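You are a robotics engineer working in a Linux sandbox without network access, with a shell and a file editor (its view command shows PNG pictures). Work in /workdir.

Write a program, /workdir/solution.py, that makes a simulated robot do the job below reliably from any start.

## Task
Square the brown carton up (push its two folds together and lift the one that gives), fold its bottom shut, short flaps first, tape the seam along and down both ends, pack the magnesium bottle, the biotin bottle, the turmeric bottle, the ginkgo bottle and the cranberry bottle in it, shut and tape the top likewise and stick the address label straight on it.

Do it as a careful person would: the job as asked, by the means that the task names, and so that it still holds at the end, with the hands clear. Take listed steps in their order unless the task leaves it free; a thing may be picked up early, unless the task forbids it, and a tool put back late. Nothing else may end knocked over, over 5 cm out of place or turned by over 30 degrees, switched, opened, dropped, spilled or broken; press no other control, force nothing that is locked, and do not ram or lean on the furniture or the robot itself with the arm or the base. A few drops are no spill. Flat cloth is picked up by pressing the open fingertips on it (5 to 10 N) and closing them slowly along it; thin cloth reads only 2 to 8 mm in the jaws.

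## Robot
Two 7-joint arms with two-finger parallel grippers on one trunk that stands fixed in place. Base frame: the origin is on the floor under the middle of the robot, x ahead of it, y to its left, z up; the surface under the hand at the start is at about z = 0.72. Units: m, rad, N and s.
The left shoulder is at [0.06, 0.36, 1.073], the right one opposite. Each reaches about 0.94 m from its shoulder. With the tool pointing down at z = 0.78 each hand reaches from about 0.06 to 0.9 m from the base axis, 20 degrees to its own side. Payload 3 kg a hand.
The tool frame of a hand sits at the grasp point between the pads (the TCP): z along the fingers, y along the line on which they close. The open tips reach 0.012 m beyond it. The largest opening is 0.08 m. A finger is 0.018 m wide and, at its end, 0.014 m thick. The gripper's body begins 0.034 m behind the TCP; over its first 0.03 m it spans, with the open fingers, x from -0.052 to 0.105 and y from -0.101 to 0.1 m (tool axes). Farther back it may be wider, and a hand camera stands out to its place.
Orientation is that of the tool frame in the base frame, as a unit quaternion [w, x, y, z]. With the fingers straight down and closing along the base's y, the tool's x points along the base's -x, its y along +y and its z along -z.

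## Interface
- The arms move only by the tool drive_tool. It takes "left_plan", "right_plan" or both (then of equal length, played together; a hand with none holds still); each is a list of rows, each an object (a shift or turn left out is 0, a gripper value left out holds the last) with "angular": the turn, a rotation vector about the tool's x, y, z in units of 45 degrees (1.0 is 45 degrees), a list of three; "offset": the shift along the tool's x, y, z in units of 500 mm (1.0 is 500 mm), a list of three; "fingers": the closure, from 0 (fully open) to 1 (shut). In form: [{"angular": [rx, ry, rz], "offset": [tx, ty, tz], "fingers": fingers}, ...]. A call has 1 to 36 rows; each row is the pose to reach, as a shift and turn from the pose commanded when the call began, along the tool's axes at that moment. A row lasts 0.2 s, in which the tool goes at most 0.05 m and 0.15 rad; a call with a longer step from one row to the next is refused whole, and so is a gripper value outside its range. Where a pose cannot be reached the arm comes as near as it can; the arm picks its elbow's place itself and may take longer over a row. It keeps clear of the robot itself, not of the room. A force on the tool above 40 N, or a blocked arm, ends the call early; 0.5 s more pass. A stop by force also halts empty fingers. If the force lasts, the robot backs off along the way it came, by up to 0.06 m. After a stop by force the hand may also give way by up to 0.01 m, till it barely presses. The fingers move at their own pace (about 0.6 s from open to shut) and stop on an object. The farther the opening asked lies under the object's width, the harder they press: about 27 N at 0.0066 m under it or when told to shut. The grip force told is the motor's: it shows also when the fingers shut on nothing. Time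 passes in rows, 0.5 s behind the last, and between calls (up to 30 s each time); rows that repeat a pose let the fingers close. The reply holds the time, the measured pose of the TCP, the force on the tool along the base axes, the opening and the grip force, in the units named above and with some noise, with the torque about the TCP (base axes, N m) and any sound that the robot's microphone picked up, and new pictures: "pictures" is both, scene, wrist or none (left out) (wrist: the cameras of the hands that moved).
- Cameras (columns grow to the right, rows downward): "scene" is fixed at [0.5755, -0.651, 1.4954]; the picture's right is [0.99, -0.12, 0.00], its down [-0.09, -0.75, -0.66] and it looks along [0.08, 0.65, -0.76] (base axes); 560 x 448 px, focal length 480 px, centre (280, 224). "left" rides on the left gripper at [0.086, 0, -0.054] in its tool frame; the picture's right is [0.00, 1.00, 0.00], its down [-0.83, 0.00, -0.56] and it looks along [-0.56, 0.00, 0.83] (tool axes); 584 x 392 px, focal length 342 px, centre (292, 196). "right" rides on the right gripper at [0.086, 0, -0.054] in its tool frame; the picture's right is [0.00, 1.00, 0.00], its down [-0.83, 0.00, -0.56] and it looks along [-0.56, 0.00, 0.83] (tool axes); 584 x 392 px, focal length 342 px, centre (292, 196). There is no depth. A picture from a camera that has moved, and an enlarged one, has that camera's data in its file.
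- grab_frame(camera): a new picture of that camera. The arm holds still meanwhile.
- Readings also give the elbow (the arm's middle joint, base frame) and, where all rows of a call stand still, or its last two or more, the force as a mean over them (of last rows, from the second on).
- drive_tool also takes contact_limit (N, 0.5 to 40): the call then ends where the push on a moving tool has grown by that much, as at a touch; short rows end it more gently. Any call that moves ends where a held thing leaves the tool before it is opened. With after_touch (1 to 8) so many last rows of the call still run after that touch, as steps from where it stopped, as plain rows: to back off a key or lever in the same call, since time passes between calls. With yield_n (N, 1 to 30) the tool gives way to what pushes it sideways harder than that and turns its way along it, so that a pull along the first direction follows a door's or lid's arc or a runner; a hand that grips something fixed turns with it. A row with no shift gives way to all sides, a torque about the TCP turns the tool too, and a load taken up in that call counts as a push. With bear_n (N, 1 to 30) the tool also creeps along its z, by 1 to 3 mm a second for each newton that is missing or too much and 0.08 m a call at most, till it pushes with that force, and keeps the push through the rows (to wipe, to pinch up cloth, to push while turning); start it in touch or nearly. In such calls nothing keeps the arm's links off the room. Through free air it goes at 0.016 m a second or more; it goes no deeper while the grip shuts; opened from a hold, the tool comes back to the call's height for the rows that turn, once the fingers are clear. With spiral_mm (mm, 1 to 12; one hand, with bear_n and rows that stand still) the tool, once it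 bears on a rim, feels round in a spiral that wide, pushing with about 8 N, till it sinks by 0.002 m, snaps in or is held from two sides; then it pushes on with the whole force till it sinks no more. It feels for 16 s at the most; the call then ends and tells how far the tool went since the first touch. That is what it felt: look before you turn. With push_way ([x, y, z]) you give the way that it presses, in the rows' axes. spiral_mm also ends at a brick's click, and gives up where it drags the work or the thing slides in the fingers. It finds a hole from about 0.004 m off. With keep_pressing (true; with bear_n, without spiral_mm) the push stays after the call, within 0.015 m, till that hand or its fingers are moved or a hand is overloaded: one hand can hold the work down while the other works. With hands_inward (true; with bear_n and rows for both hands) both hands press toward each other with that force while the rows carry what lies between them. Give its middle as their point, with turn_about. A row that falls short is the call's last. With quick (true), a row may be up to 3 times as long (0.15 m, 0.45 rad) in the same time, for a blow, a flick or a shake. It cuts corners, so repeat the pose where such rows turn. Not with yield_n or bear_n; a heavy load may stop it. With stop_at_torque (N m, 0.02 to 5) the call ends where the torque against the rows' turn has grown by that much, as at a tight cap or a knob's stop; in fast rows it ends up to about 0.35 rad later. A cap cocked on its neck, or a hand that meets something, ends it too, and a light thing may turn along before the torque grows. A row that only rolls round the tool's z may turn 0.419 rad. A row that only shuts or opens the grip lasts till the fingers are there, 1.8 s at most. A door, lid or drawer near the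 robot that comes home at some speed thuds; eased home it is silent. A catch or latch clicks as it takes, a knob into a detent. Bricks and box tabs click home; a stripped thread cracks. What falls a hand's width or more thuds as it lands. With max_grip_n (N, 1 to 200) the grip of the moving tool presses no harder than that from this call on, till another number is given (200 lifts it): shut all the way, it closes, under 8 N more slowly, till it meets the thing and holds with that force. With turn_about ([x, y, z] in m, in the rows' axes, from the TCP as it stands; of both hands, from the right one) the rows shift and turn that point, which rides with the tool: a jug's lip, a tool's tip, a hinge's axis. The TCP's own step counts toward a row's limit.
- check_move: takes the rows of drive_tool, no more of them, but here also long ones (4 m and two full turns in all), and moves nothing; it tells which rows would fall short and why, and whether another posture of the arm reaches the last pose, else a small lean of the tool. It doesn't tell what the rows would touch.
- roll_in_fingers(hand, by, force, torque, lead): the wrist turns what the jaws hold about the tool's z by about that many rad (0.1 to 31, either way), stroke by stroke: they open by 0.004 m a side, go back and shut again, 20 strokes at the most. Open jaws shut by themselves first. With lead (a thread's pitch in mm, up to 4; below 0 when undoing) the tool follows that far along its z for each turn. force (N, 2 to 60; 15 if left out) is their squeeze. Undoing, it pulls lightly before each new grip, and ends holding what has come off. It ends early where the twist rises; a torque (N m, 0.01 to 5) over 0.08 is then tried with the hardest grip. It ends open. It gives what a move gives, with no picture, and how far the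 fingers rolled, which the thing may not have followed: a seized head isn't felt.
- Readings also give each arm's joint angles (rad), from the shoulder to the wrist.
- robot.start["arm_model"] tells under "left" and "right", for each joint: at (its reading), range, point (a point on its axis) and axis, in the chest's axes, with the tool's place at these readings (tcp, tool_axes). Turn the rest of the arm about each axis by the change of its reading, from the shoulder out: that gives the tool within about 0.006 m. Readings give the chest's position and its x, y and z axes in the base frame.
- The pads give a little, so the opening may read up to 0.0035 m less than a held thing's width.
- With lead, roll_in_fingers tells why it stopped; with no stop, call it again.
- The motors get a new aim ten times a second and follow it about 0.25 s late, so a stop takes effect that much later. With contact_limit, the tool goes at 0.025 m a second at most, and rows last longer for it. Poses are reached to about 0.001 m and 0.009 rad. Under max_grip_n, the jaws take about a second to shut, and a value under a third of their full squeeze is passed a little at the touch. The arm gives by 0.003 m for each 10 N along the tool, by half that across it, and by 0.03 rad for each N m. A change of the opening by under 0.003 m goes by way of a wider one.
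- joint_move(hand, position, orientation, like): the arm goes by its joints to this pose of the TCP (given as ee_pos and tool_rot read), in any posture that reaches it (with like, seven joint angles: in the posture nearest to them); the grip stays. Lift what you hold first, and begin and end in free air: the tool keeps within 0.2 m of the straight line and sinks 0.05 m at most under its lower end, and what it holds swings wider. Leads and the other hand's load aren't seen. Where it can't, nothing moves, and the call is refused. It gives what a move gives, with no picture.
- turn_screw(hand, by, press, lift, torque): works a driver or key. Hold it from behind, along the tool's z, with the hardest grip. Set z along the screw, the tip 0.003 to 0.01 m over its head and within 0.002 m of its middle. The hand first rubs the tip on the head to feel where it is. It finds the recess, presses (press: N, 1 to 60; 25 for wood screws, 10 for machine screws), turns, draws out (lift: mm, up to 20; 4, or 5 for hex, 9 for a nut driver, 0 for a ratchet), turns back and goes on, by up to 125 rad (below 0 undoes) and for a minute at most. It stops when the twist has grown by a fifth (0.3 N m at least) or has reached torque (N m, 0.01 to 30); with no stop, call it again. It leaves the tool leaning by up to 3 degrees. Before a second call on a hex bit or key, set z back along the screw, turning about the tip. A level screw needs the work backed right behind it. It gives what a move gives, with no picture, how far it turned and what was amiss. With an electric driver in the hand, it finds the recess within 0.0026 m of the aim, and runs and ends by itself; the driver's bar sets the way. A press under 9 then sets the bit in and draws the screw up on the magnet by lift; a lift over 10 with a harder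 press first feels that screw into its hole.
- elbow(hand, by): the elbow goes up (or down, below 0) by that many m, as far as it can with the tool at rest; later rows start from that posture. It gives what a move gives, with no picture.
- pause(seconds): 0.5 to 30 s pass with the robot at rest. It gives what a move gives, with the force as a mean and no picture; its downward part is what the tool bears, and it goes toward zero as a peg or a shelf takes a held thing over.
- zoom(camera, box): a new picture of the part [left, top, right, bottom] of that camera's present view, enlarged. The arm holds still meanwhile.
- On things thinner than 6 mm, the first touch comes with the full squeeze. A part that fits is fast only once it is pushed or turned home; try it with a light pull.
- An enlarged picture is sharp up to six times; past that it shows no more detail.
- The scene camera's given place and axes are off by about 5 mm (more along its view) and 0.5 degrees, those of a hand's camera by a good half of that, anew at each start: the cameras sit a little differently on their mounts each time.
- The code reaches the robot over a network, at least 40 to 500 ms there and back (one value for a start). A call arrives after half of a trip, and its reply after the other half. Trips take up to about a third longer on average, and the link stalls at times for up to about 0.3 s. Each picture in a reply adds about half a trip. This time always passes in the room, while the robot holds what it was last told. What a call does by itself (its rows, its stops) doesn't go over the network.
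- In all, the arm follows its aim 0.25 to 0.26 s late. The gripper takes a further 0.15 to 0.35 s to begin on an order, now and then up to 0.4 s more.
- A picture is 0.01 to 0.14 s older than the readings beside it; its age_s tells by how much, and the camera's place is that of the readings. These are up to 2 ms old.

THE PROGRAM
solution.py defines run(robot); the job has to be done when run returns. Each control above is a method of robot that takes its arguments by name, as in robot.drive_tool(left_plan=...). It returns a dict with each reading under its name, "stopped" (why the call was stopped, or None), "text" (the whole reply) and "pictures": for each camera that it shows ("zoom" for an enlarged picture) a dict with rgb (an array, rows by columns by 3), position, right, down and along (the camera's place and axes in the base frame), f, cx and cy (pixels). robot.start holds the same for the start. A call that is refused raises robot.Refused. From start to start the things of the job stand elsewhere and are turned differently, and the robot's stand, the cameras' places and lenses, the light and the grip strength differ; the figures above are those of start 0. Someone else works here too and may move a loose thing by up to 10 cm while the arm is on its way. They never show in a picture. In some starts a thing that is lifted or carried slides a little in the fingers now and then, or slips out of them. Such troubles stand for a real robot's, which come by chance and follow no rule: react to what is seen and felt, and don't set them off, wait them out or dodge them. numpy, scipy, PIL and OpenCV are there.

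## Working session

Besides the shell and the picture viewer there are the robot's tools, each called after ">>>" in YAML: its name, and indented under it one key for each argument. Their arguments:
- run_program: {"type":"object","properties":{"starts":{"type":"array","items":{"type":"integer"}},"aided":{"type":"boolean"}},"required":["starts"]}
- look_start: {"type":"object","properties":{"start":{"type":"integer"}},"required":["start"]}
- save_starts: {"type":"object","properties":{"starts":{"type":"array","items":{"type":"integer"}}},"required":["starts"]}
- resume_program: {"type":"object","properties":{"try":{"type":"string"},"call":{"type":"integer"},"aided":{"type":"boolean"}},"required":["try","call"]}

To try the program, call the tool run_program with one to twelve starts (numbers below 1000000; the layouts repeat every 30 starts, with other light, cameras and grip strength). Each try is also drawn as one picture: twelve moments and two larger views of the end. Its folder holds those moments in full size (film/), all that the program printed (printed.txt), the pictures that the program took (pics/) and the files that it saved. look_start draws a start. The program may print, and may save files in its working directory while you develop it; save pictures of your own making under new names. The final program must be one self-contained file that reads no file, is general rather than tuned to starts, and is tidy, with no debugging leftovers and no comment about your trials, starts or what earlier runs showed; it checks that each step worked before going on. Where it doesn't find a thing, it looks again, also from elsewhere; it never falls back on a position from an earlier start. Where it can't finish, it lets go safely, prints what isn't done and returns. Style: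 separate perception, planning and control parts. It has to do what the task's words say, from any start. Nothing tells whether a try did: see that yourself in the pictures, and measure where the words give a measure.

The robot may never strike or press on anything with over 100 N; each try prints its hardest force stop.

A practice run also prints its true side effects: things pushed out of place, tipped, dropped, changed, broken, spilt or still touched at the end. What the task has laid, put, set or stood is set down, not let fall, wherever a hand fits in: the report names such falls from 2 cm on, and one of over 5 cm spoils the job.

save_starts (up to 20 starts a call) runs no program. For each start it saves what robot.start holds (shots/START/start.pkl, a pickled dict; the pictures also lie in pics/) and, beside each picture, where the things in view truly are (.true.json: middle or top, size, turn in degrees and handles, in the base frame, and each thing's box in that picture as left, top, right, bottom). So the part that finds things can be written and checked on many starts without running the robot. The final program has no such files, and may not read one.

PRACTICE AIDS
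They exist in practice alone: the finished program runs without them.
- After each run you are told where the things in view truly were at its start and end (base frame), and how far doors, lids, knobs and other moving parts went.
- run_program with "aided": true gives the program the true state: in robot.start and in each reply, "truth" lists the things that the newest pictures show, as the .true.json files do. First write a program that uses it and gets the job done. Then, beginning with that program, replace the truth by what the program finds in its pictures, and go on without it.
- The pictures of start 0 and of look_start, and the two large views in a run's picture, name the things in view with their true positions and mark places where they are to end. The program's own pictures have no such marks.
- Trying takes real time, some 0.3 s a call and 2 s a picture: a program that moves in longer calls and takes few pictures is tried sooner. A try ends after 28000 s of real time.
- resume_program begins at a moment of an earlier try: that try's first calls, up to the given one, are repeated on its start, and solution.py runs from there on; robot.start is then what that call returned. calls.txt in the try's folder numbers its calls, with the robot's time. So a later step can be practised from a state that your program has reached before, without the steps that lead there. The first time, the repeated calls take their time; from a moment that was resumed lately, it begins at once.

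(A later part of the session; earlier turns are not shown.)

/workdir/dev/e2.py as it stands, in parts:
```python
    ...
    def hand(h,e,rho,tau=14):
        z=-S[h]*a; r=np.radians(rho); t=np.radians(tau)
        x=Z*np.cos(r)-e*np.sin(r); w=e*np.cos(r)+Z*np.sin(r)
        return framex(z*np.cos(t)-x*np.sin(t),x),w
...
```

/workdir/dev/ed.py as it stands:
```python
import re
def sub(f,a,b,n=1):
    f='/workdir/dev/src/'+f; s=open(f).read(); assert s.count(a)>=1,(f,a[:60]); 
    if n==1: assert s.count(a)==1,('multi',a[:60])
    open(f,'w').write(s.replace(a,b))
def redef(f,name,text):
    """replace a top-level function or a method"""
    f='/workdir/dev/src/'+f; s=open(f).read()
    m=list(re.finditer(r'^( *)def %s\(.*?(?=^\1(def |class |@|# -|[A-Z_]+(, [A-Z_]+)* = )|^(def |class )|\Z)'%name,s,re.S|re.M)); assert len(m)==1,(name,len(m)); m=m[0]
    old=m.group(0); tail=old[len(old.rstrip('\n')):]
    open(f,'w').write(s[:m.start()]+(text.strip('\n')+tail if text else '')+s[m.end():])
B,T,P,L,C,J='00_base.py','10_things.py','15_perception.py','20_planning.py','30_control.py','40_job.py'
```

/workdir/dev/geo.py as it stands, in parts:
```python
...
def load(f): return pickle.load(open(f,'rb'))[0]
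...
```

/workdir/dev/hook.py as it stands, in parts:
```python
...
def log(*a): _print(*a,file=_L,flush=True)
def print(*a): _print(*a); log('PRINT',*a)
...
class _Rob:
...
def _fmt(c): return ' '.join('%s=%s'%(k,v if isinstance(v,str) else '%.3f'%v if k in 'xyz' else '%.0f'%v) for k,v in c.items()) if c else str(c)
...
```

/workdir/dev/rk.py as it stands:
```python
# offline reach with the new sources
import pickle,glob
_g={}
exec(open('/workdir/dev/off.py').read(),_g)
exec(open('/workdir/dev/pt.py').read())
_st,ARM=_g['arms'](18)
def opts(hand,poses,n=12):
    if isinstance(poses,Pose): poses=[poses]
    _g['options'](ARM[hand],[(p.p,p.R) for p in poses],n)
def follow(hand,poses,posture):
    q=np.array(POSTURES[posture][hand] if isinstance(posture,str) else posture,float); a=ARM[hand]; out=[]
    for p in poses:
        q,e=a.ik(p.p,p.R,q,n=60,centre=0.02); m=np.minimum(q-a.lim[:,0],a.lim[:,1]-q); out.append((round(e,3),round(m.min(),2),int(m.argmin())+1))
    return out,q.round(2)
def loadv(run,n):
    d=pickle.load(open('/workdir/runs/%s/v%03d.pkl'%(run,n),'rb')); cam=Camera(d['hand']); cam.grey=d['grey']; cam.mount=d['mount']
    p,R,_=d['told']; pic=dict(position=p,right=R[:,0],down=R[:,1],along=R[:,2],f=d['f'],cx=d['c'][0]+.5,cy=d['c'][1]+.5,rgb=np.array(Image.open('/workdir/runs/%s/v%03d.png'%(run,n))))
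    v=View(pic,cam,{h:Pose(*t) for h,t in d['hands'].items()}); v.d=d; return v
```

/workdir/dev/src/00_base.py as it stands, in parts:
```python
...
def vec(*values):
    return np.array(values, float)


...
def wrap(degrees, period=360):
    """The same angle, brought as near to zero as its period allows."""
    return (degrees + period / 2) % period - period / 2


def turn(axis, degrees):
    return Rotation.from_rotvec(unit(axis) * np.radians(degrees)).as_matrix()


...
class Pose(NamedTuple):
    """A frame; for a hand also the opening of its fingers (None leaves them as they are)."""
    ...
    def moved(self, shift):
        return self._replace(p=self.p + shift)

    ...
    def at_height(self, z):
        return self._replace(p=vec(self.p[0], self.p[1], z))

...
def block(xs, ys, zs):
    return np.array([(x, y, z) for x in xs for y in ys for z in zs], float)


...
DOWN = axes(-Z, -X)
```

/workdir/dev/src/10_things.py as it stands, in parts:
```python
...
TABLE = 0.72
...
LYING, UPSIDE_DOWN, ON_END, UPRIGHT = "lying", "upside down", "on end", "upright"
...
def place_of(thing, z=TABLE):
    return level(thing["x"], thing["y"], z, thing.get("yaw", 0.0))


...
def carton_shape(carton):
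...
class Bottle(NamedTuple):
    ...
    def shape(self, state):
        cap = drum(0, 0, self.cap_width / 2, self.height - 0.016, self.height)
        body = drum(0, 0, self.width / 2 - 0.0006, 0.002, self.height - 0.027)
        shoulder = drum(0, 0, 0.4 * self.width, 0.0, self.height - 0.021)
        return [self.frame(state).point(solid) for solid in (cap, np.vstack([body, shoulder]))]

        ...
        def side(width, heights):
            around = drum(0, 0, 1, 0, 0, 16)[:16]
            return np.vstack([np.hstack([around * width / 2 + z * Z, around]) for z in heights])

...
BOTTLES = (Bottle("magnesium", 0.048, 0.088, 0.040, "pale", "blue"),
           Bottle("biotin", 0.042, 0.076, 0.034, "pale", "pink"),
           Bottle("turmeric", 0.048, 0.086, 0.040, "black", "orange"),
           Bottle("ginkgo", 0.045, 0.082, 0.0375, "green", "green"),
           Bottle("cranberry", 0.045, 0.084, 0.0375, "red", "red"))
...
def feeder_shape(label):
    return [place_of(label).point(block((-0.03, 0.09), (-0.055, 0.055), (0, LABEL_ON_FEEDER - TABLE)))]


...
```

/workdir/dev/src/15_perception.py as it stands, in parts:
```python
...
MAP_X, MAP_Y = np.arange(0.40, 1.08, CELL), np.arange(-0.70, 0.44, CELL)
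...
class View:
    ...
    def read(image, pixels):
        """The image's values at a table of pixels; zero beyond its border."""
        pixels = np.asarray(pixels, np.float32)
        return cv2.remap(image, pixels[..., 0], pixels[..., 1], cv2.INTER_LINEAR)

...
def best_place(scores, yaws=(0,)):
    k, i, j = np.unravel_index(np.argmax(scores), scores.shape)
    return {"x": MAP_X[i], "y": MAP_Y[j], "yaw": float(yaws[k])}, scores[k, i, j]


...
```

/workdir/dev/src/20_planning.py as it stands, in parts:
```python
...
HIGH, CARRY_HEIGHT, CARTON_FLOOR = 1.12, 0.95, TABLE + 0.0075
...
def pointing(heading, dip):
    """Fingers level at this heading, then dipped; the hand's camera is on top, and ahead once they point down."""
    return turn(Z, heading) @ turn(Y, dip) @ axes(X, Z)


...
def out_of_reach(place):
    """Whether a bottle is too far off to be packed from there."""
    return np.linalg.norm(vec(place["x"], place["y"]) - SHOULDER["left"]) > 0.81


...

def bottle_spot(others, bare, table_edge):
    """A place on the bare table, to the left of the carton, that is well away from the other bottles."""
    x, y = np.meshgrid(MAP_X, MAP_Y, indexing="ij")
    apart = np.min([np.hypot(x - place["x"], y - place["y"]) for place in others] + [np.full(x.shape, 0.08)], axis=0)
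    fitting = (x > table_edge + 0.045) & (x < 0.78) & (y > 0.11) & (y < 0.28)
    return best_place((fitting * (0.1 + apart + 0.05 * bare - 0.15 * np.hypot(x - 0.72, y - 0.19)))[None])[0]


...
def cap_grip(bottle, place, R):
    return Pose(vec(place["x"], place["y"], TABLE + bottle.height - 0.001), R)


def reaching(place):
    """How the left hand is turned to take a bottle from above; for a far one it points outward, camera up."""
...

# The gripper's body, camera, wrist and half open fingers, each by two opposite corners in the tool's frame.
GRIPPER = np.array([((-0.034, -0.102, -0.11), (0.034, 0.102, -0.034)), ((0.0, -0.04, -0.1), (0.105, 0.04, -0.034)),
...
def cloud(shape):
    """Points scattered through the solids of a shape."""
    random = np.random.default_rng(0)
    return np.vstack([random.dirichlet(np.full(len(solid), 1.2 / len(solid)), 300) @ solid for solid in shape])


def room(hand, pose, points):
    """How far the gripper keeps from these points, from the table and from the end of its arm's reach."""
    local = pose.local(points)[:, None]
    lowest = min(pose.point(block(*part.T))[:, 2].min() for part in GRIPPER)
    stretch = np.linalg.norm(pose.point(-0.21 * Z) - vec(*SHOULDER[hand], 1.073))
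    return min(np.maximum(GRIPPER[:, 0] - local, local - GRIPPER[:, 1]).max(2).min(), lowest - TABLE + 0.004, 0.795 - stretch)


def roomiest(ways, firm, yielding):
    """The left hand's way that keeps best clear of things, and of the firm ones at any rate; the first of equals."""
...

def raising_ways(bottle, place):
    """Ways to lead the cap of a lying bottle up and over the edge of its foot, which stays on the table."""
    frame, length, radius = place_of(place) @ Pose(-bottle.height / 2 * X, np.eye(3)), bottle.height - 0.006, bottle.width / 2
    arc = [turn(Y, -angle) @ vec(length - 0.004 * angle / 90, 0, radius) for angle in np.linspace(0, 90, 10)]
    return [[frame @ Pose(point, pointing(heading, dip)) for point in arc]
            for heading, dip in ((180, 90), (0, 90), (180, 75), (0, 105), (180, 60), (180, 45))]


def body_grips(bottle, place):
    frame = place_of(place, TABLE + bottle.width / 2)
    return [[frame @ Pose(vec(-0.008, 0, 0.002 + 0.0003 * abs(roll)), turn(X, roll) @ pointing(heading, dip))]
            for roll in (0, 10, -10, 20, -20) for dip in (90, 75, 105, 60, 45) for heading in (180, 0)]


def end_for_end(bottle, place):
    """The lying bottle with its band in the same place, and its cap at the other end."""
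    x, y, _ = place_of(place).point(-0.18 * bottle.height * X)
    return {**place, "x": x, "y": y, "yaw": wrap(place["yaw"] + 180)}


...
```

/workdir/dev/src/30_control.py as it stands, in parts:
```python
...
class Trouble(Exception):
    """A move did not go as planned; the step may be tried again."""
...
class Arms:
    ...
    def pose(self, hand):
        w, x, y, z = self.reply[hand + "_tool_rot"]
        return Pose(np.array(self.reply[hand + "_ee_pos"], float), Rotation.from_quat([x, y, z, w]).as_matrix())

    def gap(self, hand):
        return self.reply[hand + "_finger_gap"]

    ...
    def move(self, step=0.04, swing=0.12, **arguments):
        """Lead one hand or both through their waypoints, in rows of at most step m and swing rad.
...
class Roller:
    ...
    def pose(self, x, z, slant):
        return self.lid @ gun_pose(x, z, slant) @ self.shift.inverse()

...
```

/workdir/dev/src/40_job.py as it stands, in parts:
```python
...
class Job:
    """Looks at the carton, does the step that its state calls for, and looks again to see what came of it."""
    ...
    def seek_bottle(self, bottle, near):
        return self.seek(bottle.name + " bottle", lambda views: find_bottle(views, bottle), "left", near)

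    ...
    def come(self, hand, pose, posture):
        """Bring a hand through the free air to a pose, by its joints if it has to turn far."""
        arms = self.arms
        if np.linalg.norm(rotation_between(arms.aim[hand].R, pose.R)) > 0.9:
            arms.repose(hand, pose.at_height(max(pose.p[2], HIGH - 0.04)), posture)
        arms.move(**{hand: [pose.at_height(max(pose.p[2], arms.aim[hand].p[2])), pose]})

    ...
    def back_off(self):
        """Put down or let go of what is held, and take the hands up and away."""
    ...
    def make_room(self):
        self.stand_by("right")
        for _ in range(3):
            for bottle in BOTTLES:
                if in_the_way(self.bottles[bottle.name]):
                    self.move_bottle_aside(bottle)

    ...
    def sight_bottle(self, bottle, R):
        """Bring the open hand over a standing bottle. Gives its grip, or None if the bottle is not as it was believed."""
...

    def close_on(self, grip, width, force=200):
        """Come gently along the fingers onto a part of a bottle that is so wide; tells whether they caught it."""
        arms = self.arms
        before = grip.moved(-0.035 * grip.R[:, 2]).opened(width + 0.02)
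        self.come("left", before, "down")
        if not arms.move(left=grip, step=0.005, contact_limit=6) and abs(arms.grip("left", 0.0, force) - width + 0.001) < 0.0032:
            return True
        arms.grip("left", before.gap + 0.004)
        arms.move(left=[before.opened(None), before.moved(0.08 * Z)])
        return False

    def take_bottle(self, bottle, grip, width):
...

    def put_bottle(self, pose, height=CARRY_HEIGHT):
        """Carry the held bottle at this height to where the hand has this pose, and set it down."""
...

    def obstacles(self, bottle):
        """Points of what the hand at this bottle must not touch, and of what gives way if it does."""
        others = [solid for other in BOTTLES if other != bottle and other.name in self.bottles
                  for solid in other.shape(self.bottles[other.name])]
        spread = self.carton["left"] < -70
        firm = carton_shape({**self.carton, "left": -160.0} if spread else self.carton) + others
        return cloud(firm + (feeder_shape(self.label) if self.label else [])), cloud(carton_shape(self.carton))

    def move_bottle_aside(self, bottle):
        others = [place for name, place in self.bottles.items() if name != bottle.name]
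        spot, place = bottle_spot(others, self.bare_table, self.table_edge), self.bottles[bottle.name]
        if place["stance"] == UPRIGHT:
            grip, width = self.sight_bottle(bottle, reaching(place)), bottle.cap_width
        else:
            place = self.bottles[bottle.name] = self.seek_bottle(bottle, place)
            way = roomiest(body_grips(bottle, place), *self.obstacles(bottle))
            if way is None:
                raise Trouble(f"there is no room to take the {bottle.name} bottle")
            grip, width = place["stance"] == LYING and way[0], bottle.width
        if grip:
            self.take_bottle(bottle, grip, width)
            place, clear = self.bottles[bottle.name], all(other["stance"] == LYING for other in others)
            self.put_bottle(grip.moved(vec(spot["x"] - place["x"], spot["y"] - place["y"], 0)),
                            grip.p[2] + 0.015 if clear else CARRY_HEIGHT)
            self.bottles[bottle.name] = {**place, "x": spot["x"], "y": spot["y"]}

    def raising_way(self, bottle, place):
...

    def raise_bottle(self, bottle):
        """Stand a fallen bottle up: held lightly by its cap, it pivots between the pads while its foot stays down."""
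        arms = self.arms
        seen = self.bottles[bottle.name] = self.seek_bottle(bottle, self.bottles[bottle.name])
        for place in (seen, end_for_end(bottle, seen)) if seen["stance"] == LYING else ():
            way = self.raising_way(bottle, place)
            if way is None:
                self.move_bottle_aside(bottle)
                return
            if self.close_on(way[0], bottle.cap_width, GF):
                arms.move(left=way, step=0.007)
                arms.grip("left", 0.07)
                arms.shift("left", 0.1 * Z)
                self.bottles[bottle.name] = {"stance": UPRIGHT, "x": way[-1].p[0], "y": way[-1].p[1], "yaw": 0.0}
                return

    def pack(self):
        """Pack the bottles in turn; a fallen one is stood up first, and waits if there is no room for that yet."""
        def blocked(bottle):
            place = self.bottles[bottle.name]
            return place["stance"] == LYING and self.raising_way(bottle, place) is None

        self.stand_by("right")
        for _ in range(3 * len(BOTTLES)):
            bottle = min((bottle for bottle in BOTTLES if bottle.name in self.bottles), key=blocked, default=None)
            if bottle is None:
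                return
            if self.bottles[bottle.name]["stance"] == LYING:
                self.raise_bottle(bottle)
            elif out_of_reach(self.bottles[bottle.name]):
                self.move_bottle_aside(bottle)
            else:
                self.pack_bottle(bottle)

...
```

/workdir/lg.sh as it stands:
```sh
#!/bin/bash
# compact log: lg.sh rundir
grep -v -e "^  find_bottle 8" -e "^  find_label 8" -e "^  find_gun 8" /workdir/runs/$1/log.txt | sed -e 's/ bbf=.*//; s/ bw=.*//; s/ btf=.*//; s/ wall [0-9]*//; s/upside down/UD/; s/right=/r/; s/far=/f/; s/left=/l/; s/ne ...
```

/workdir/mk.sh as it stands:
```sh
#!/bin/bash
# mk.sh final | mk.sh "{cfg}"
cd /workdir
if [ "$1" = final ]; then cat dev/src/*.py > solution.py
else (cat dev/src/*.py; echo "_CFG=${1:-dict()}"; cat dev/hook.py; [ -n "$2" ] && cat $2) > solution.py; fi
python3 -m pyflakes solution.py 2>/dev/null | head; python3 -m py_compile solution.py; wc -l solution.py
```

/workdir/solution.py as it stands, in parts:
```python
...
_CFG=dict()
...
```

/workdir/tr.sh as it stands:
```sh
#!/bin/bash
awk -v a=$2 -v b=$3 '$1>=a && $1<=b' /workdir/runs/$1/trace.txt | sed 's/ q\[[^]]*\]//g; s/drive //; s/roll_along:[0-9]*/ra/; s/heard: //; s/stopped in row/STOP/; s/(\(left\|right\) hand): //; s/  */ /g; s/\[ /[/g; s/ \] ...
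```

```bash
cd /workdir; cat runs/073_start15/log.txt | cut -c1-220
```

```text
True
4 1.9 0.04 [-0.18  0.45  0.68] {'name': 'turmeric bottle', 'centre': [0.664, 0.286, 0.767], 'size': [0.048, 0.048, 0.086], 'yaw': -21.0, 'tilt': 39, 'foot_top_z': [0.716, 0.818]}
3 2.4 0.04 [0.07 0.14 0.49] {'name': 'turmeric bottle', 'centre': [0.664, 0.286, 0.767], 'size': [0.048, 0.048, 0.086], 'yaw': -21.0, 'tilt': 39, 'foot_top_z': [0.716, 0.818]}
2 2.0 0.04 [0.19 0.06 0.45] {'name': 'turmeric bottle', 'centre': [0.664, 0.286, 0.767], 'size': [0.048, 0.048, 0.086], 'yaw': -22.0, 'tilt': 39, 'foot_top_z': [0.716, 0.818]}
1.5 2.2 0.04 [0.   0.07 0.32] {'name': 'turmeric bottle', 'centre': [0.664, 0.286, 0.767], 'size': [0.048, 0.048, 0.086], 'yaw': -22.0, 'tilt': 39, 'foot_top_z': [0.716, 0.818]}
1 2.3 0.04 [0.04 0.   0.62] {'name': 'turmeric bottle', 'centre': [0.664, 0.286, 0.767], 'size': [0.048, 0.048, 0.086], 'yaw': -22.0, 'tilt': 39, 'foot_top_z': [0.716, 0.818]}
[-0.09 -0.04 -0.79] {'name': 'turmeric bottle', 'centre': [0.669, 0.294, 0.801], 'size': [0.048, 0.048, 0.086], 'yaw': -20.0, 'tilt': 22, 'foot_top_z': [0.751, 0.851]}
```

```bash
cd /workdir; python3 - <<'E'
import pickle
d=pickle.load(open('runs/071_start15/v057.pkl','rb'))
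for n,t in d['truth'].items():
    if 'carton' not in n: print({k:v for k,v in t.items() if k in('name','centre','size','yaw')})
E
```

```text
{'name': 'magnesium bottle', 'centre': [0.625, 0.125, 0.764], 'size': [0.048, 0.048, 0.088], 'yaw': -80.0}
{'name': 'biotin bottle', 'centre': [0.854, 0.088, 0.741], 'size': [0.042, 0.042, 0.076], 'yaw': -95.0}
{'name': 'turmeric bottle', 'centre': [0.656, 0.274, 0.744], 'size': [0.048, 0.048, 0.086], 'yaw': -31.0}
{'name': 'ginkgo bottle', 'centre': [0.781, 0.187, 0.743], 'size': [0.045, 0.045, 0.082], 'yaw': -164.0}
{'name': 'cranberry bottle', 'centre': [0.864, 0.211, 0.743], 'size': [0.045, 0.045, 0.084], 'yaw': -1.0}
{'name': 'address label', 'centre': [0.93, 0.165, 0.795], 'size': [0.076, 0.114, 0.0], 'yaw': -90.0}
{'name': 'display hook', 'centre': [0.721, 0.415, 0.755], 'size': [0.02, 0.07, 0.025], 'yaw': -90.0}
{'name': 'stand post', 'centre': [0.815, 0.375, 0.809], 'size': [0.014, 0.014, 0.158], 'yaw': -90.0}
{'name': 'parts holder', 'centre': [0.755, 0.415, 0.742], 'size': [0.15, 0.17, 0.045], 'yaw': -90.0}
```

```bash
cd /workdir; cat > /tmp/e5.py <<'E'
exec(open('/workdir/dev/ed.py').read())
sub(T,"block((-0.03, 0.09), (-0.055","block((-0.04, 0.09), (-0.055")
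redef(L,'raising_ways','''
def lying_grips(bottle, place, along, leans):
    """Grips on a lying bottle, so far from its middle toward the cap, each with the hand's turn once it is level again."""
    frame = place_of(place, TABLE + bottle.width / 2)
    return [(frame @ Pose(vec(along, 0, 0.001 + 0.0003 * abs(roll)), turn(X, roll) @ pointing(*lean)), frame.R @ pointing(*lean))
            for roll in (0, 10, -10, 20, -20) for lean in leans]


def raising_ways(bottle, place, spot):
    """Ways to draw a lying bottle by its cap to the spot, lift it till it hangs, and take out the tilt that it keeps."""
    righted, top = turn(place_of(place).R[:, 1], -22), place_of(spot, TABLE + bottle.height - 0.005)
    leans = ((180, 70), (0, 105), (180, 90), (0, 90), (180, 55), (180, 42))
    return [[grip, grip.moved(0.01 * Z), Pose(top.p, R).at_height(grip.p[2] + 0.012), Pose(top.p + 0.015 * Z, R),
             Pose(top.p + 0.012 * Z, righted @ R), Pose(top.p, righted @ R)]
            for grip, R in lying_grips(bottle, place, bottle.height / 2 - 0.006, leans)]
''')
redef(L,'body_grips','''
def shifting_ways(bottle, place, spot):
    """Where the hand takes a lying bottle by its body, and where it lays it down at the spot."""
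    leans = [(heading, dip) for dip in (90, 75, 105, 60, 45) for heading in (180, 0)]
    shift = place_of(spot).p - place_of(place).p
    return [[grip, Pose(grip.p + shift, R)] for grip, R in lying_grips(bottle, place, -0.008, leans)]
''')
redef(L,'bottle_spot','''
def bottle_spot(others, bare, table_edge, near):
    """A place on the bare table, to the left of the carton, that is well away from the other bottles."""
    x, y = np.meshgrid(MAP_X, MAP_Y, indexing="ij")
    apart = np.min([np.hypot(x - place["x"], y - place["y"]) for place in others] + [np.full(x.shape, 0.08)], axis=0)
    fitting = (x > table_edge + 0.045) & (x < 0.78) & (y > 0.11) & (y < 0.28)
    off = np.hypot(x - np.clip(near["x"], table_edge + 0.12, 0.75), y - np.clip(near["y"], 0.14, 0.24))
    return best_place((fitting * (0.1 + apart + 0.05 * bare - 0.2 * off))[None])[0]
''')
redef(J,'obstacles','''
    def others(self, bottle):
        return {other: self.bottles[other.name] for other in BOTTLES if other != bottle and other.name in self.bottles}

    def free_spot(self, bottle):
        return bottle_spot(self.others(bottle).values(), self.bare_table, self.table_edge, self.bottles[bottle.name])

    def way_to_fallen(self, ways, bottle, place):
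        """The best of these ways to a lying bottle, if any has room; a spread flap gives way to the hand."""
        firm = [solid for other, state in self.others(bottle).items() for solid in other.shape(state)]
        firm += carton_shape({**self.carton, "left": -160.0} if self.carton["left"] < -70 else self.carton)
        firm += feeder_shape(self.label) if self.label else []
        return roomiest(ways(bottle, place, self.free_spot(bottle)), cloud(firm), cloud(carton_shape(self.carton)))
''')
redef(J,'move_bottle_aside','''
    def move_bottle_aside(self, bottle):
        place, spot = self.bottles[bottle.name], self.free_spot(bottle)
        if place["stance"] == LYING:
            self.raise_bottle(bottle)
            return
        grip = self.sight_bottle(bottle, reaching(place))
        if grip:
            self.take_bottle(bottle, grip, bottle.cap_width)
            self.put_bottle(cap_grip(bottle, spot, grip.R))
            self.bottles[bottle.name] = {**spot, "stance": UPRIGHT}
''')
redef(J,'raising_way','')
redef(J,'raise_bottle','''
    def raise_bottle(self, bottle):
        """Stand a fallen bottle up: held lightly by its cap, it pivots between the pads as it is lifted."""
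        arms = self.arms
        seen = self.bottles[bottle.name] = self.seek_bottle(bottle, self.bottles[bottle.name])
        if seen["stance"] != LYING:
            return
        for place in (seen, end_for_end(bottle, seen)) if bottle.cap_colour == "pale" else (seen,):
            way = self.way_to_fallen(raising_ways, bottle, place)
            if way and self.close_on(way[0], bottle.cap_width, 3):
                arms.move(left=way[1:-1], step=0.012, swing=0.06)
                arms.move(left=way[-1], step=0.004, contact_limit=3)
                arms.grip("left", bottle.cap_width + 0.006)
                arms.grip("left", 0.07)
                arms.shift("left", 0.1 * Z)
                self.bottles[bottle.name] = {"x": way[-1].p[0], "y": way[-1].p[1], "yaw": 0.0, "stance": UPRIGHT}
                return
            if way is None:
                self.shift_fallen_bottle(bottle)
                return

    def shift_fallen_bottle(self, bottle):
        place, spot = self.bottles[bottle.name], self.free_spot(bottle)
        way = self.way_to_fallen(shifting_ways, bottle, place)
        if way is None:
            raise Trouble(f"there is no room to take the {bottle.name} bottle")
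        self.take_bottle(bottle, way[0], bottle.width)
        crowded = any(other["stance"] == UPRIGHT for other in self.others(bottle).values())
        self.put_bottle(way[-1], CARRY_HEIGHT if crowded else way[0].p[2] + 0.015)
        self.bottles[bottle.name] = {**place, "x": spot["x"], "y": spot["y"]}
''')
sub(J,'self.raising_way(bottle, place) is None','self.way_to_fallen(raising_ways, bottle, place) is None')
sub(J,'''            if self.bottles[bottle.name]["stance"] == LYING:
                self.raise_bottle(bottle)
            elif out_of_reach(self.bottles[bottle.name]):''','''            if self.bottles[bottle.name]["stance"] == LYING or out_of_reach(self.bottles[bottle.name]):''')
sub(J,'''        self.come("left", before, "down")
''','''        self.come("left", before.at_height(max(before.p[2], CARRY_HEIGHT - 0.045)), "down")
        arms.move(left=before, step=0.03)
''')
E
python3 /tmp/e5.py; cat > dev/x_raise.py <<'E'

def run(robot):
    global _R
    _R=_Rob(robot); s=Job(_R); arms=s.arms; _R.n=200
    import glob
    d=_pk.load(open(sorted(glob.glob('/workdir/runs/%s/v*.pkl'%_CFG['run']))[-1],'rb')); s.cameras['left'].grey=d['grey']; s.cameras['left'].mount=d['mount']; s.carton=d['carton']; s.table_edge=.545; s.bare_table=np.ones((len(MAP_X),len(MAP_Y)))
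    s.label=_CFG['label']
    for b in BOTTLES: s.bottles[b.name]=s.seek_bottle(b,dict(x=.74,y=.16))
    for k in range(9):
        L=[b for b in BOTTLES if s.bottles[b.name]['stance']==LYING]
        if not L: break
        b=min(L,key=lambda b:(s.tries[b.name],s.way_to_fallen(raising_ways,b,s.bottles[b.name]) is None)); name=b.name; s.tries[name]+=1
        try:
            s.raise_bottle(b); log('after',_R.n,name,_fmt(s.bottles[name]))
            if s.bottles[name]['stance']==UPRIGHT:
                g=s.sight_bottle(b,DOWN); log('TRUTH',_R.truth[name+' bottle'].get('tilt'))
        except Trouble as e: log('TR',e); s.back_off()
E
./mk.sh "dict(run='071_start15',label=dict(x=.93,y=.165,yaw=0,z=.795))" dev/x_raise.py
```

```text
2106 solution.py
```

>>> resume_program:
  try: "071_start15"
  call: 72
  aided: true

```text
start 15: the program ran to its end; ended at 328 s after 120 calls; force stops 0; side effects: order biotin was dropped, not set down; order turmeric was dropped, not set down; order ginkgo was dropped, not set down; biotin bottle was let fall 9 cm into its place; turmeric bottle was let fall 6 cm into its place; ginkgo bottle was let fall 11 cm into its place; picture: runs/074_start15/film.png
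truly, at the start (base frame, m): brown carton middle [0.735, -0.06, 0.722], turned -90.0 degrees; magnesium bottle middle [0.625, 0.125, 0.764], turned -80.0 degrees; brown carton inside top [0.685, -0.06, 0.798], turned -90.0 degrees; biotin bottle middle [0.655, 0.21, 0.758], turned -105.0 degrees; turmeric bottle middle [0.715, 0.125, 0.763], turned -65.0 degrees; ginkgo bottle middle [0.755, 0.21, 0.761], turned -90.0 degrees; cranberry bottle middle [0.805, 0.125, 0.762], turned -98.0 degrees; address label middle [0.93, 0.165, 0.795], turned -90.0 degrees; brown carton back bottom flap middle [0.641, -0.21, 0.731], turned to 0.0 degrees (shut 90.0, open 0.0); brown carton right bottom flap middle [0.645, -0.24, 0.724], turned to -0.0 degrees (shut 90.0, open 0.0); display hook middle [0.721, 0.363, 0.755], turned -90.0 degrees; brown carton back wall middle [0.735, -0.21, 0.731], turned to 178.0 degrees (shut 90.0, open 0.0); brown carton right wall middle [0.735, -0.24, 0.724], turned to 2.0 degrees (shut 90.0, open 0.0); stand post middle [0.815, 0.375, 0.809], turned -90.0 degrees; display hook middle [0.721, 0.415, 0.755], turned -90.0 degrees; brown carton front bottom flap middle [0.641, -0.06, 0.722], turned to 0.0 degrees (shut 90.0, open 0.0)
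truly, at the end (base frame, m): magnesium bottle middle [0.625, 0.125, 0.764], turned -80.0 degrees; brown carton inside top [0.685, -0.06, 0.798], turned -90.0 degrees; biotin bottle middle [0.854, 0.088, 0.741], turned -95.0 degrees; turmeric bottle middle [0.644, 0.199, 0.763], turned -14.0 degrees; ginkgo bottle middle [0.729, 0.185, 0.761], turned -163.0 degrees; cranberry bottle middle [0.77, 0.262, 0.762], turned 82.0 degrees; address label middle [0.93, 0.165, 0.795], turned -90.0 degrees; brown carton left wall middle [0.735, -0.03, 0.728], turned to 2.0 degrees (shut 90.0, open 0.0); brown carton left bottom flap middle [0.645, -0.03, 0.728], turned to 0.0 degrees (shut 90.0, open 0.0); brown carton left top flap middle [0.825, -0.03, 0.728], turned to 0.0 degrees (shut 90.0, open 0.0); brown carton front bottom flap middle [0.641, -0.06, 0.722], turned to 0.0 degrees (shut 90.0, open 0.0); brown carton front top flap middle [0.829, -0.06, 0.722], turned to 0.0 degrees (shut 90.0, open 0.0); brown carton back wall middle [0.735, -0.21, 0.731], turned to 178.0 degrees (shut 90.0, open 0.0); brown carton back bottom flap middle [0.641, -0.21, 0.731], turned to 0.0 degrees (shut 90.0, open 0.0); label feeder middle [0.956, 0.165, 0.757], turned -90.0 degrees
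truly, parts that move: brown carton back bottom flap turns from 90 (shut) to 0 (open) degrees: 0 at the start, 0 to 0 on the way, 0 at the end; brown carton right bottom flap turns from 90 (shut) to 0 (open) degrees: -0 at the start, -0 to -0 on the way, -0 at the end; brown carton back wall turns from 90 (shut) to 0 (open) degrees: 178 at the start, 178 to 178 on the way, 178 at the end; brown carton right wall turns from 90 (shut) to 0 (open) degrees: 2 at the start, 2 to 2 on the way, 2 at the end; brown carton front bottom flap turns from 90 (shut) to 0 (open) degrees: 0 at the start, 0 to 0 on the way, 0 at the end; brown carton left top flap turns from 90 (shut) to 0 (open) degrees: 0 at the start, 0 to 0 on the way, 0 at the end; brown carton left wall turns from 90 (shut) to 0 (open) degrees: 2 at the start, 2 to 2 on the way, 2 at the end; brown carton left bottom flap turns from 90 (shut) to 0 (open) degrees: 0 at the start, 0 to 0 on the way, 0 at the end
```

```bash
cd /workdir; ./lg.sh 074_start15 200
```

```text
  find_bottle 204 magnesium x=0.626 y=0.125 yaw=0 stance=upright err [ 1. -0.]
  find_bottle 208 biotin x=0.852 y=0.088 yaw=-8 stance=lying err [-2. -0.]
  find_bottle 212 turmeric x=0.656 y=0.274 yaw=64 stance=lying err [-0.  0.]
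  find_bottle 216 ginkgo x=0.782 y=0.185 yaw=-74 stance=lying err [ 1. -2.]
  find_bottle 220 cranberry x=0.865 y=0.209 yaw=89 stance=lying err [ 1. -2.]
  find_bottle 224 turmeric x=0.658 y=0.273 yaw=59 stance=lying err [ 2. -1.]
after 233 turmeric x=0.664 y=0.240 yaw=0 stance=upright
  find_bottle 236 turmeric x=0.652 y=0.238 yaw=61 stance=lying err [0. 0.]
  find_bottle 240 turmeric x=0.652 y=0.237 yaw=62 stance=lying err [-0. -1.]
TRUTH 90
  find_bottle 244 ginkgo x=0.780 y=0.186 yaw=-72 stance=lying err [-1. -1.]
after 254 ginkgo x=0.748 y=0.188 yaw=0 stance=upright
  find_bottle 257 ginkgo x=0.745 y=0.196 yaw=0 stance=upright err [1. 1.]
TRUTH 0
  find_bottle 261 cranberry x=0.864 y=0.209 yaw=93 stance=lying err [ 0. -2.]
  TEXT 267 raise_bottle:1826 the left wrist leant on something, up to 5 N
after 271 cranberry x=0.768 y=0.272 yaw=0 stance=upright
  find_bottle 274 cranberry x=0.770 y=0.262 yaw=0 stance=upright err [0. 0.]
TRUTH 0
  find_bottle 278 biotin x=0.855 y=0.088 yaw=-2 stance=lying err [ 1. -0.]
TR there is no room to take the biotin
  find_bottle 283 turmeric x=0.652 y=0.237 yaw=62 stance=lying err [-0. -1.]
after 293 turmeric x=0.664 y=0.236 yaw=0 stance=upright
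  find_bottle 296 turmeric x=0.644 y=0.200 yaw=0 stance=upright err [-0.  1.]
  find_bottle 300 turmeric x=0.644 y=0.199 yaw=0 stance=upright err [-0. -0.]
TRUTH 0
  find_bottle 304 biotin x=0.856 y=0.088 yaw=-2 stance=lying err [ 2. -0.]
TR there is no room to take the biotin
  find_bottle 309 biotin x=0.856 y=0.088 yaw=-2 stance=lying err [2. 0.]
TR there is no room to take the biotin
  find_bottle 314 biotin x=0.856 y=0.088 yaw=-2 stance=lying err [2. 0.]
TR there is no room to take the biotin
  find_bottle 319 biotin x=0.855 y=0.088 yaw=-3 stance=lying err [ 1. -0.]
TR there is no room to take the biotin
```

```bash
cd /workdir; ./tr.sh 074_start15 225 233 150; ./tr.sh 074_start15 246 253 150;  ./tr.sh 074_start15 286 292 150; ls runs/074_start15 runs/074_start15/film; head -c 600 runs/074_start15/calls.txt
```

```text
225 151 come:1411 L [0.684 0.313 0.905] F[-0.1 0.3 0.7] g0.0599 | 
226 153 close_on:1770 L [0.684 0.314 0.779] F[0. 0.2 0.5] g0.0599 | 
227 155 close_on:1771 L [0.677 0.303 0.746] F[0.9 -0.3 0.3] g0.0599 | 
228 159 close_on:1771 L [0.677 0.303 0.746] F[0.5 0.8 0.4] g0.0402 | 
229 164 raise_bottle:1826 L [0.664 0.239 0.814] F[0. 0.8 -1.1] g0.0400 | 
230 165 raise_bottle:1827 L [0.664 0.239 0.802] F[-0.4 0.6 -0.7] g0.0400 | 
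231 166 raise_bottle:1828 L [0.663 0.239 0.802] F[0.9 -0.4 0.7] g0.0459 | 
232 167 raise_bottle:1829 L [0.663 0.239 0.802] F[0.1 -0.8 -0.3] g0.0698 | 
233 169 raise_bottle:1830 L [0.662 0.238 0.902] F[-0.2 -0.6 0.4] g0.0698 | 
246 191 come:1411 L [0.784 0.149 0.905] F[0.1 0.1 0.7] g0.0579 | 
247 192 close_on:1770 L [0.784 0.149 0.78] F[-0.8 -0.9 0.] g0.0579 | 
248 194 close_on:1771 L [0.79 0.152 0.747] F[-0.8 0. -0.6] g0.0579 | 
249 198 close_on:1771 L [0.79 0.152 0.747] F[-0.6 -0.3 -0.1] g0.0380 | 
250 202 raise_bottle:1826 L [0.748 0.186 0.811] F[0. 0. 0.1] g0.0369 | 
251 203 raise_bottle:1827 L [0.748 0.186 0.803] F[-0.5 0.6 -1.1] g0.0369 | STOP 3 the force on the tool changed by as much as was asked; the commanded
252 204 raise_bottle:1828 L [0.748 0.186 0.803] F[-0.6 1. -0.6] g0.0439 | 
253 206 raise_bottle:1829 L [0.748 0.187 0.803] F[0. -0.2 0.2] g0.0699 | 
286 266 close_on:1770 L [0.659 0.276 0.781] F[-0.1 -0.2 -0.1] g0.0599 | 
287 269 close_on:1771 L [0.67 0.27 0.751] F[-0.7 0.2 0.2] g0.0599 | 
288 273 close_on:1771 L [0.67 0.27 0.751] F[0.2 -0.3 -0.3] g0.0399 | 
289 278 raise_bottle:1826 L [0.664 0.236 0.813] F[1. 0.5 3.] g0.0396 | 
290 279 raise_bottle:1827 L [0.664 0.237 0.812] F[-0.1 0.5 -2.4] g0.0396 | STOP 2 the force on the tool changed by as much as was asked; the commanded
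291 280 raise_bottle:1828 L [0.664 0.237 0.812] F[0. 0.4 1.6] g0.0457 | 
292 281 raise_bottle:1829 L [0.664 0.237 0.812] F[0.2 -0.7 0.] g0.0699 | 
runs/074_start15:
calls.txt
film
film.png
log.txt
pics
printed.txt
solution.py
trace.txt
v202.pkl
v202.png
v204.pkl
v204.png
v206.pkl
v206.png
v208.pkl
v208.png
v210.pkl
v210.png
v212.pkl
v212.png
v214.pkl
v214.png
v216.pkl
v216.png
v218.pkl
v218.png
v220.pkl
v220.png
v222.pkl
v222.png
v224.pkl
v224.png
v236.pkl
v236.png
v238.pkl
v238.png
v240.pkl
v240.png
v242.pkl
v242.png
v244.pkl
v244.png
v257.pkl
v257.png
v259.pkl
v259.png
v261.pkl
v261.png
v274.pkl
v274.png
v276.pkl
v276.png
v278.pkl
v278.png
v281.pkl
v281.png
v283.pkl
v283.png
v296.pkl
v296.png
v298.pkl
v298.png
v300.pkl
v300.png
v302.pkl
v302.png
v304.pkl
v304.png
v307.pkl
v307.png
v309.pkl
v309.png
v312.pkl
v312.png
v314.pkl
v314.png
v317.pkl
v317.png
v319.pkl
v319.png

runs/074_start15/film:
00_110s.png
01_123s.png
02_132s.png
03_151s.png
04_169s.png
05_189s.png
06_202s.png
07_229s.png
08_255s.png
09_289s.png
10_306s.png
11_328s.png
1 1.6 s drive_tool
2 1.8 s grab_frame
3 2.2 s grab_frame
4 6.0 s drive_tool
5 6.2 s grab_frame
6 6.7 s grab_frame
7 9.2 s drive_tool
8 9.4 s grab_frame
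9 12.2 s drive_tool
10 15.2 s joint_move
11 17.1 s drive_tool
12 17.2 s grab_frame
13 18.6 s drive_tool
14 19.9 s drive_tool
15 21.9 s drive_tool
16 24.2 s drive_tool
17 25.5 s drive_tool
18 26.6 s drive_tool
19 31.5 s joint_move
20 33.4 s drive_tool
21 33.6 s grab_frame
22 35.4 s drive_tool
23 36.7 s drive_tool
24 38.6 s drive_tool
25 40.7 s drive_tool
26 42.4 s drive_tool
27 43.6 s drive_tool
28 45.1 s drive_tool
29 46.8 s drive_tool
30 50.5 
```

```bash
cd /workdir; cat > /tmp/k.py <<'E'
exec(open('/workdir/dev/rk.py').read())
for name,d0,d1 in (('A',105,15),('B',48,138)):
  for x,y,h in ((.64,.2,-90),(.72,.2,-90),(.66,.15,-60),(.66,.2,-120),(.66,.24,-75)):
    ps=[Pose(vec(x,y,.742+.05*k),pointing(h,d0+k*(d1-d0))) for k in np.linspace(0,1,7)]
    print(name,x,y,h); opts('left',ps,8)
E
python3 /tmp/k.py | grep -v fail | cut -c1-150
```

```text
A 0.64 0.2 -90
  ok [ 0.78  0.82 -0.47  1.9   0.18  0.6   1.84] -> [-0.28  0.86  0.28  1.84  1.26  1.2   0.52] margin 0.27 j7 elbow [0.29 0.19 1.23]
  ok [ 1.41  1.54 -1.26  1.8   1.35  1.17  1.27] -> [ 0.46  0.95 -0.57  1.83  1.74  1.7   0.49] margin 0.27 j2 elbow [0.19 0.06 1.06]
A 0.72 0.2 -90
  ok [ 0.61  0.97 -0.39  1.54  0.11  0.76  1.86] -> [-0.29  1.04  0.33  1.51  1.14  1.21  0.7 ] margin 0.25 j7 elbow [0.33 0.21 1.19]
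  ok [ 1.15  1.55 -1.25  1.46  1.24  1.19  1.37] -> [ 0.29  1.07 -0.43  1.49  1.69  1.63  0.65] margin 0.24 j2 elbow [0.26 0.1  1.05]
A 0.66 0.15 -60
  ok [ 1.15  1.24 -0.97  1.58  0.9   1.1   2.03] -> [ 0.5   0.77 -0.36  2.06  2.25  1.27  0.44] margin 0.05 j7 elbow [0.25 0.1  1.13]
  ok [-1.86 -1.52  1.89  1.55  1.25  1.34  1.92] -> [-2.17 -1.02  2.31  2.1   2.52  1.54  0.68] margin 0.15 j7 elbow [0.22 0.08 1.06]
A 0.66 0.2 -120
  ok [ 0.6   0.78 -0.31  1.92 -0.11  0.42  1.53] -> [-0.27  1.16  0.34  1.28  0.71  1.6   0.73] margin 0.57 j2 elbow [0.3  0.22 1.24]
  ok [-1.81 -1.34  2.05  1.83  1.24  0.85  0.76] -> [-2.68 -1.34  2.31  1.22  1.66  2.16  0.55] margin 0.18 j1 elbow [0.21 0.07 1.11]
  ok [ 0.11  0.77  0.18  1.88 -0.76  0.56  1.94] -> [-0.5   1.28  0.69  1.3   0.39  1.49  0.88] margin 0.17 j7 elbow [0.33 0.32 1.24]
A 0.66 0.24 -75
  ok [ 0.82  0.92 -0.6   1.8   0.39  0.72  1.89] -> [-0.18  0.8   0.1   1.92  1.57  1.2   0.45] margin 0.22 j7 elbow [0.29 0.18 1.21]
  ok [ 1.27  1.5  -1.24  1.73  1.28  1.2   1.49] -> [ 0.41  0.89 -0.55  1.93  1.9   1.58  0.5 ] margin 0.29 j2 elbow [0.23 0.08 1.07]
B 0.64 0.2 -90
  ok [-0.03  0.77  0.19  1.91  1.07  0.7   0.74] -> [ 1.23  1.14 -0.92  1.7   0.12  1.05  2.  ] margin 0.08 j7 elbow [0.34 0.35 1.24]
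  ok [ 1.13  1.44 -1.2   1.91  2.08  1.71  0.75] -> [ 1.44  1.53 -1.25  1.66  0.67  1.2   1.68] margin 0.20 j2 elbow [0.27 0.11 1.09]
  ok [-0.49  0.92  0.66  1.97  0.52  0.46  1.04] -> [ 1.21  1.12 -0.89  1.7   0.08  1.05  2.02] margin 0.05 j7 elbow [0.34 0.45 1.21]
B 0.72 0.2 -90
  ok [0.01 0.94 0.12 1.59 0.94 0.81 0.91] -> [ 1.    1.27 -0.87  1.3   0.09  1.2   1.97] margin 0.11 j7 elbow [0.36 0.35 1.19]
  ok [ 0.95  1.57 -1.27  1.58  2.15  1.73  0.89] -> [ 1.17  1.6  -1.29  1.27  0.65  1.32  1.72] margin 0.12 j2 elbow [0.31 0.15 1.05]
  ok [-0.37  1.04  0.57  1.64  0.44  0.63  1.16] -> [ 0.94  1.21 -0.78  1.3  -0.02  1.19  2.03] margin 0.05 j7 elbow [0.36 0.43 1.17]
B 0.66 0.15 -60
  ok [-0.76  1.36  0.88  1.88 -1.52  0.12 -3.19] -> [ 0.16  1.28  0.66  0.91 -0.96  1.93 -3.45] margin 0.19 j7 elbow [0.34 0.53 1.09]
B 0.66 0.2 -120
  ok [0.02 0.92 0.1  1.58 0.66 1.1  0.69] -> [ 1.35  1.13 -0.97  1.96  0.04  0.51  1.71] margin 0.37 j7 elbow [0.36 0.35 1.2 ]
  ok [ 0.93  1.54 -1.27  1.52  1.85  1.93  0.47] -> [ 1.58  1.59 -1.22  1.9   0.89  0.72  1.19] margin 0.14 j2 elbow [0.31 0.15 1.06]
  ok [-0.42  1.05  0.61  1.61  0.13  0.97  0.98] -> [ 1.16  0.94 -0.8   1.94 -0.43  0.55  2.02] margin 0.06 j7 elbow [0.36 0.44 1.17]
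B 0.66 0.24 -75
  ok [-0.1   0.77  0.21  1.93  1.24  0.58  0.75] -> [ 1.11  1.26 -0.98  1.5   0.28  1.28  2.03] margin 0.05 j7 elbow [0.34 0.37 1.24]
  ok [ 1.07  1.36 -1.14  1.95  2.13  1.55  0.85] -> [ 1.23  1.5  -1.23  1.48  0.61  1.38  1.85] margin 0.22 j2 elbow [0.28 0.12 1.1 ]
  ok [-0.55  0.92  0.68  1.99  0.7   0.31  1.04] -> [ 1.11  1.26 -0.98  1.5   0.28  1.28  2.03] margin 0.05 j7 elbow [0.33 0.47 1.21]
```

```bash
cd /workdir; cat > /tmp/e6.py <<'E'
exec(open('/workdir/dev/ed.py').read())
redef(L,'roomiest','''
def roomiest(poses, firm, yielding):
    """The left hand's pose that keeps best clear of things, and of the firm ones at any rate; the first of equals."""
    def merit(pose):
        least = [min(room("left", pose, points), 0.008) for points in (firm, yielding)]
        return least[0] + 0.05 * least[1] if least[0] > -0.002 else -1.0

    best = max(poses, key=merit)
    return best if merit(best) > -1 else None
''')
redef(L,'lying_grips','''
def lying_grips(bottle, place, by_cap):
    """Grips on a lying bottle, the plainest first. One on its cap has the camera on that side, to end on top."""
    leans = [(0, 90 + RAISED_DIP)] if by_cap else [(heading, dip) for dip in (90, 75, 105, 60, 45) for heading in (180, 0)]
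    along = bottle.height / 2 - 0.007 if by_cap else -0.008
    return [place_of(place, TABLE + bottle.width / 2) @ Pose(vec(along, 0, 0.001 + 0.0003 * abs(roll)), turn(X, roll) @ pointing(*lean))
            for roll in (0, 10, -10, 20, -20) for lean in leans]
''')
redef(L,'raising_ways','''
def raised_grips(bottle):
    """Where the hand may end when it has stood a bottle up, holding its cap from the side."""
    return [Pose(vec(x, y, TABLE + bottle.height - 0.007), pointing(RAISED_HEADING, RAISED_DIP))
            for y in (0.16, 0.13, 0.2) for x in (0.68, 0.65, 0.72, 0.62)]


def raising_way(grip, end, height, wrist_roll):
    """Carry the lying bottle at this height, turn it the way that the wrist's last joint allows, and tip it upright."""
    heading = np.degrees(np.arctan2(-grip.R[0, 1], grip.R[1, 1])) + 180
    swing = wrap(RAISED_HEADING - heading)
    swing += 360 * (swing < 0 and wrist_roll < 0)
    over = Pose(vec(end.p[0], end.p[1], height), pointing(heading, 90 + RAISED_DIP))
    turning = [over._replace(R=turn(Z, k * swing) @ over.R) for k in np.linspace(0, 1, 5)]
    tipping = [Pose(end.p, pointing(RAISED_HEADING, dip)).at_height(max(height, end.p[2] + 0.012))
               for dip in (90 + RAISED_DIP - 20, RAISED_DIP)]
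    return [grip.moved(0.01 * Z), grip.moved(0.3 * (end.p - grip.p)).at_height(height), *turning, *tipping]
''')
redef(L,'shifting_ways','')
sub(L,'''# The gripper's body, camera''','''RAISED_HEADING, RAISED_DIP = -105, 20

# The gripper's body, camera''')
redef(J,'way_to_fallen','''
    def roomiest_at(self, bottle, poses):
        """The best of these poses of the hand at a bottle, if any has room; a spread flap gives way to the hand."""
        firm = [solid for other, state in self.others(bottle).items() for solid in other.shape(state)]
        firm += carton_shape({**self.carton, "left": -160.0} if self.carton["left"] < -70 else self.carton)
        firm += feeder_shape(self.label) if self.label else []
        return roomiest(poses, cloud(firm), cloud(carton_shape(self.carton)))

    def raising_grips(self, bottle, place):
        """Where to take a lying bottle and where to stand it, if there is room for both."""
        grips = [self.roomiest_at(bottle, poses) for poses in (lying_grips(bottle, place, True), raised_grips(bottle))]
        return grips if all(grips) else None

    def height_over_others(self, bottle):
        """How high the hand has to carry a lying bottle."""
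        return 0.03 + max([TABLE + 0.008] + [other.shape(state)[0][:, 2].max() for other, state in self.others(bottle).items()])
''')
redef(J,'raise_bottle','''
    def raise_bottle(self, bottle):
        """Stand a fallen bottle up, or lay it where there is room for that. Which end is a pale cap may have to be felt."""
        arms = self.arms
        seen = self.bottles[bottle.name] = self.seek_bottle(bottle, self.bottles[bottle.name])
        if seen["stance"] != LYING:
            return
        for place in (seen, end_for_end(bottle, seen)) if bottle.cap_colour == "pale" else (seen,):
            grips = self.raising_grips(bottle, place)
            if grips is None:
                self.shift_fallen_bottle(bottle)
                return
            grip, end = grips
            if self.close_on(grip, bottle.cap_width):
                self.in_hand["left"], self.taken_at = bottle, grip
                arms.move(left=raising_way(grip, end, self.height_over_others(bottle), arms.reply["left_joint angles"][6]), step=0.02)
                self.set_bottle_down(end)
                arms.move(left=[arms.aim["left"].moved(-0.04 * end.R[:, 2]), arms.aim["left"].moved(vec(0, 0.05, 0.2))])
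                self.bottles[bottle.name] = {"x": end.p[0], "y": end.p[1], "yaw": 0.0, "stance": UPRIGHT}
                return
''')
redef(J,'shift_fallen_bottle','''
    def shift_fallen_bottle(self, bottle):
        place, spot = self.bottles[bottle.name], self.free_spot(bottle)
        grip = self.roomiest_at(bottle, lying_grips(bottle, place, False))
        if grip is None:
            raise Trouble(f"there is no room to take the {bottle.name} bottle")
        self.take_bottle(bottle, grip, bottle.width)
        self.put_bottle(grip.moved(place_of(spot).p - place_of(place).p), self.height_over_others(bottle))
        self.bottles[bottle.name] = {**place, "x": spot["x"], "y": spot["y"]}
''')
redef(J,'put_bottle','''
    def set_bottle_down(self, pose):
        arms = self.arms
        arms.move(left=pose.moved(-0.008 * Z), step=0.004, contact_limit=3)
        if arms.gap("left") < 0.012:
            raise Trouble("the bottle has slipped from the fingers")
        arms.grip("left", arms.gap("left") + 0.007)
        self.in_hand["left"] = None

    def put_bottle(self, pose, height=CARRY_HEIGHT):
        """Carry the held bottle at this height to where the hand has this pose, and set it down."""
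        arms = self.arms
        arms.move(left=[arms.aim["left"].at_height(height), pose.at_height(height), pose.moved(0.012 * Z)], step=0.035)
        self.set_bottle_down(pose)
        arms.move(left=arms.aim["left"].at_height(CARRY_HEIGHT))
''')
sub(J,'self.way_to_fallen(raising_ways, bottle, place) is None','self.raising_grips(bottle, place) is None')
sub(J,'def close_on(self, grip, width, force=200):','def close_on(self, grip, width):')
sub(J,'arms.grip("left", 0.0, force) - width','arms.grip("left", 0.0) - width')
sub(L,'heading = np.degrees(np.arctan2(-grip.R[0, 1], grip.R[1, 1])) + 180','heading = np.degrees(np.arctan2(grip.R[0, 1], -grip.R[1, 1]))')
E
python3 /tmp/e6.py; sed -i 's/s.way_to_fallen(raising_ways,b,s.bottles\[b.name\])/s.raising_grips(b,s.bottles[b.name])/' dev/x_raise.py; python3 - <<'E'
exec(open('/workdir/dev/pt.py').read())
for h in (0,40,-120):
    R=turn(Z,h)@turn(X,10)@pointing(0,110); print(np.degrees(np.arctan2(R[0,1],-R[1,1])))
E
./mk.sh "dict(run='071_start15',label=dict(x=.93,y=.165,yaw=0,z=.795))" dev/x_raise.py
```

```text
0.0
40.0
-119.99999999999999
2123 solution.py
```

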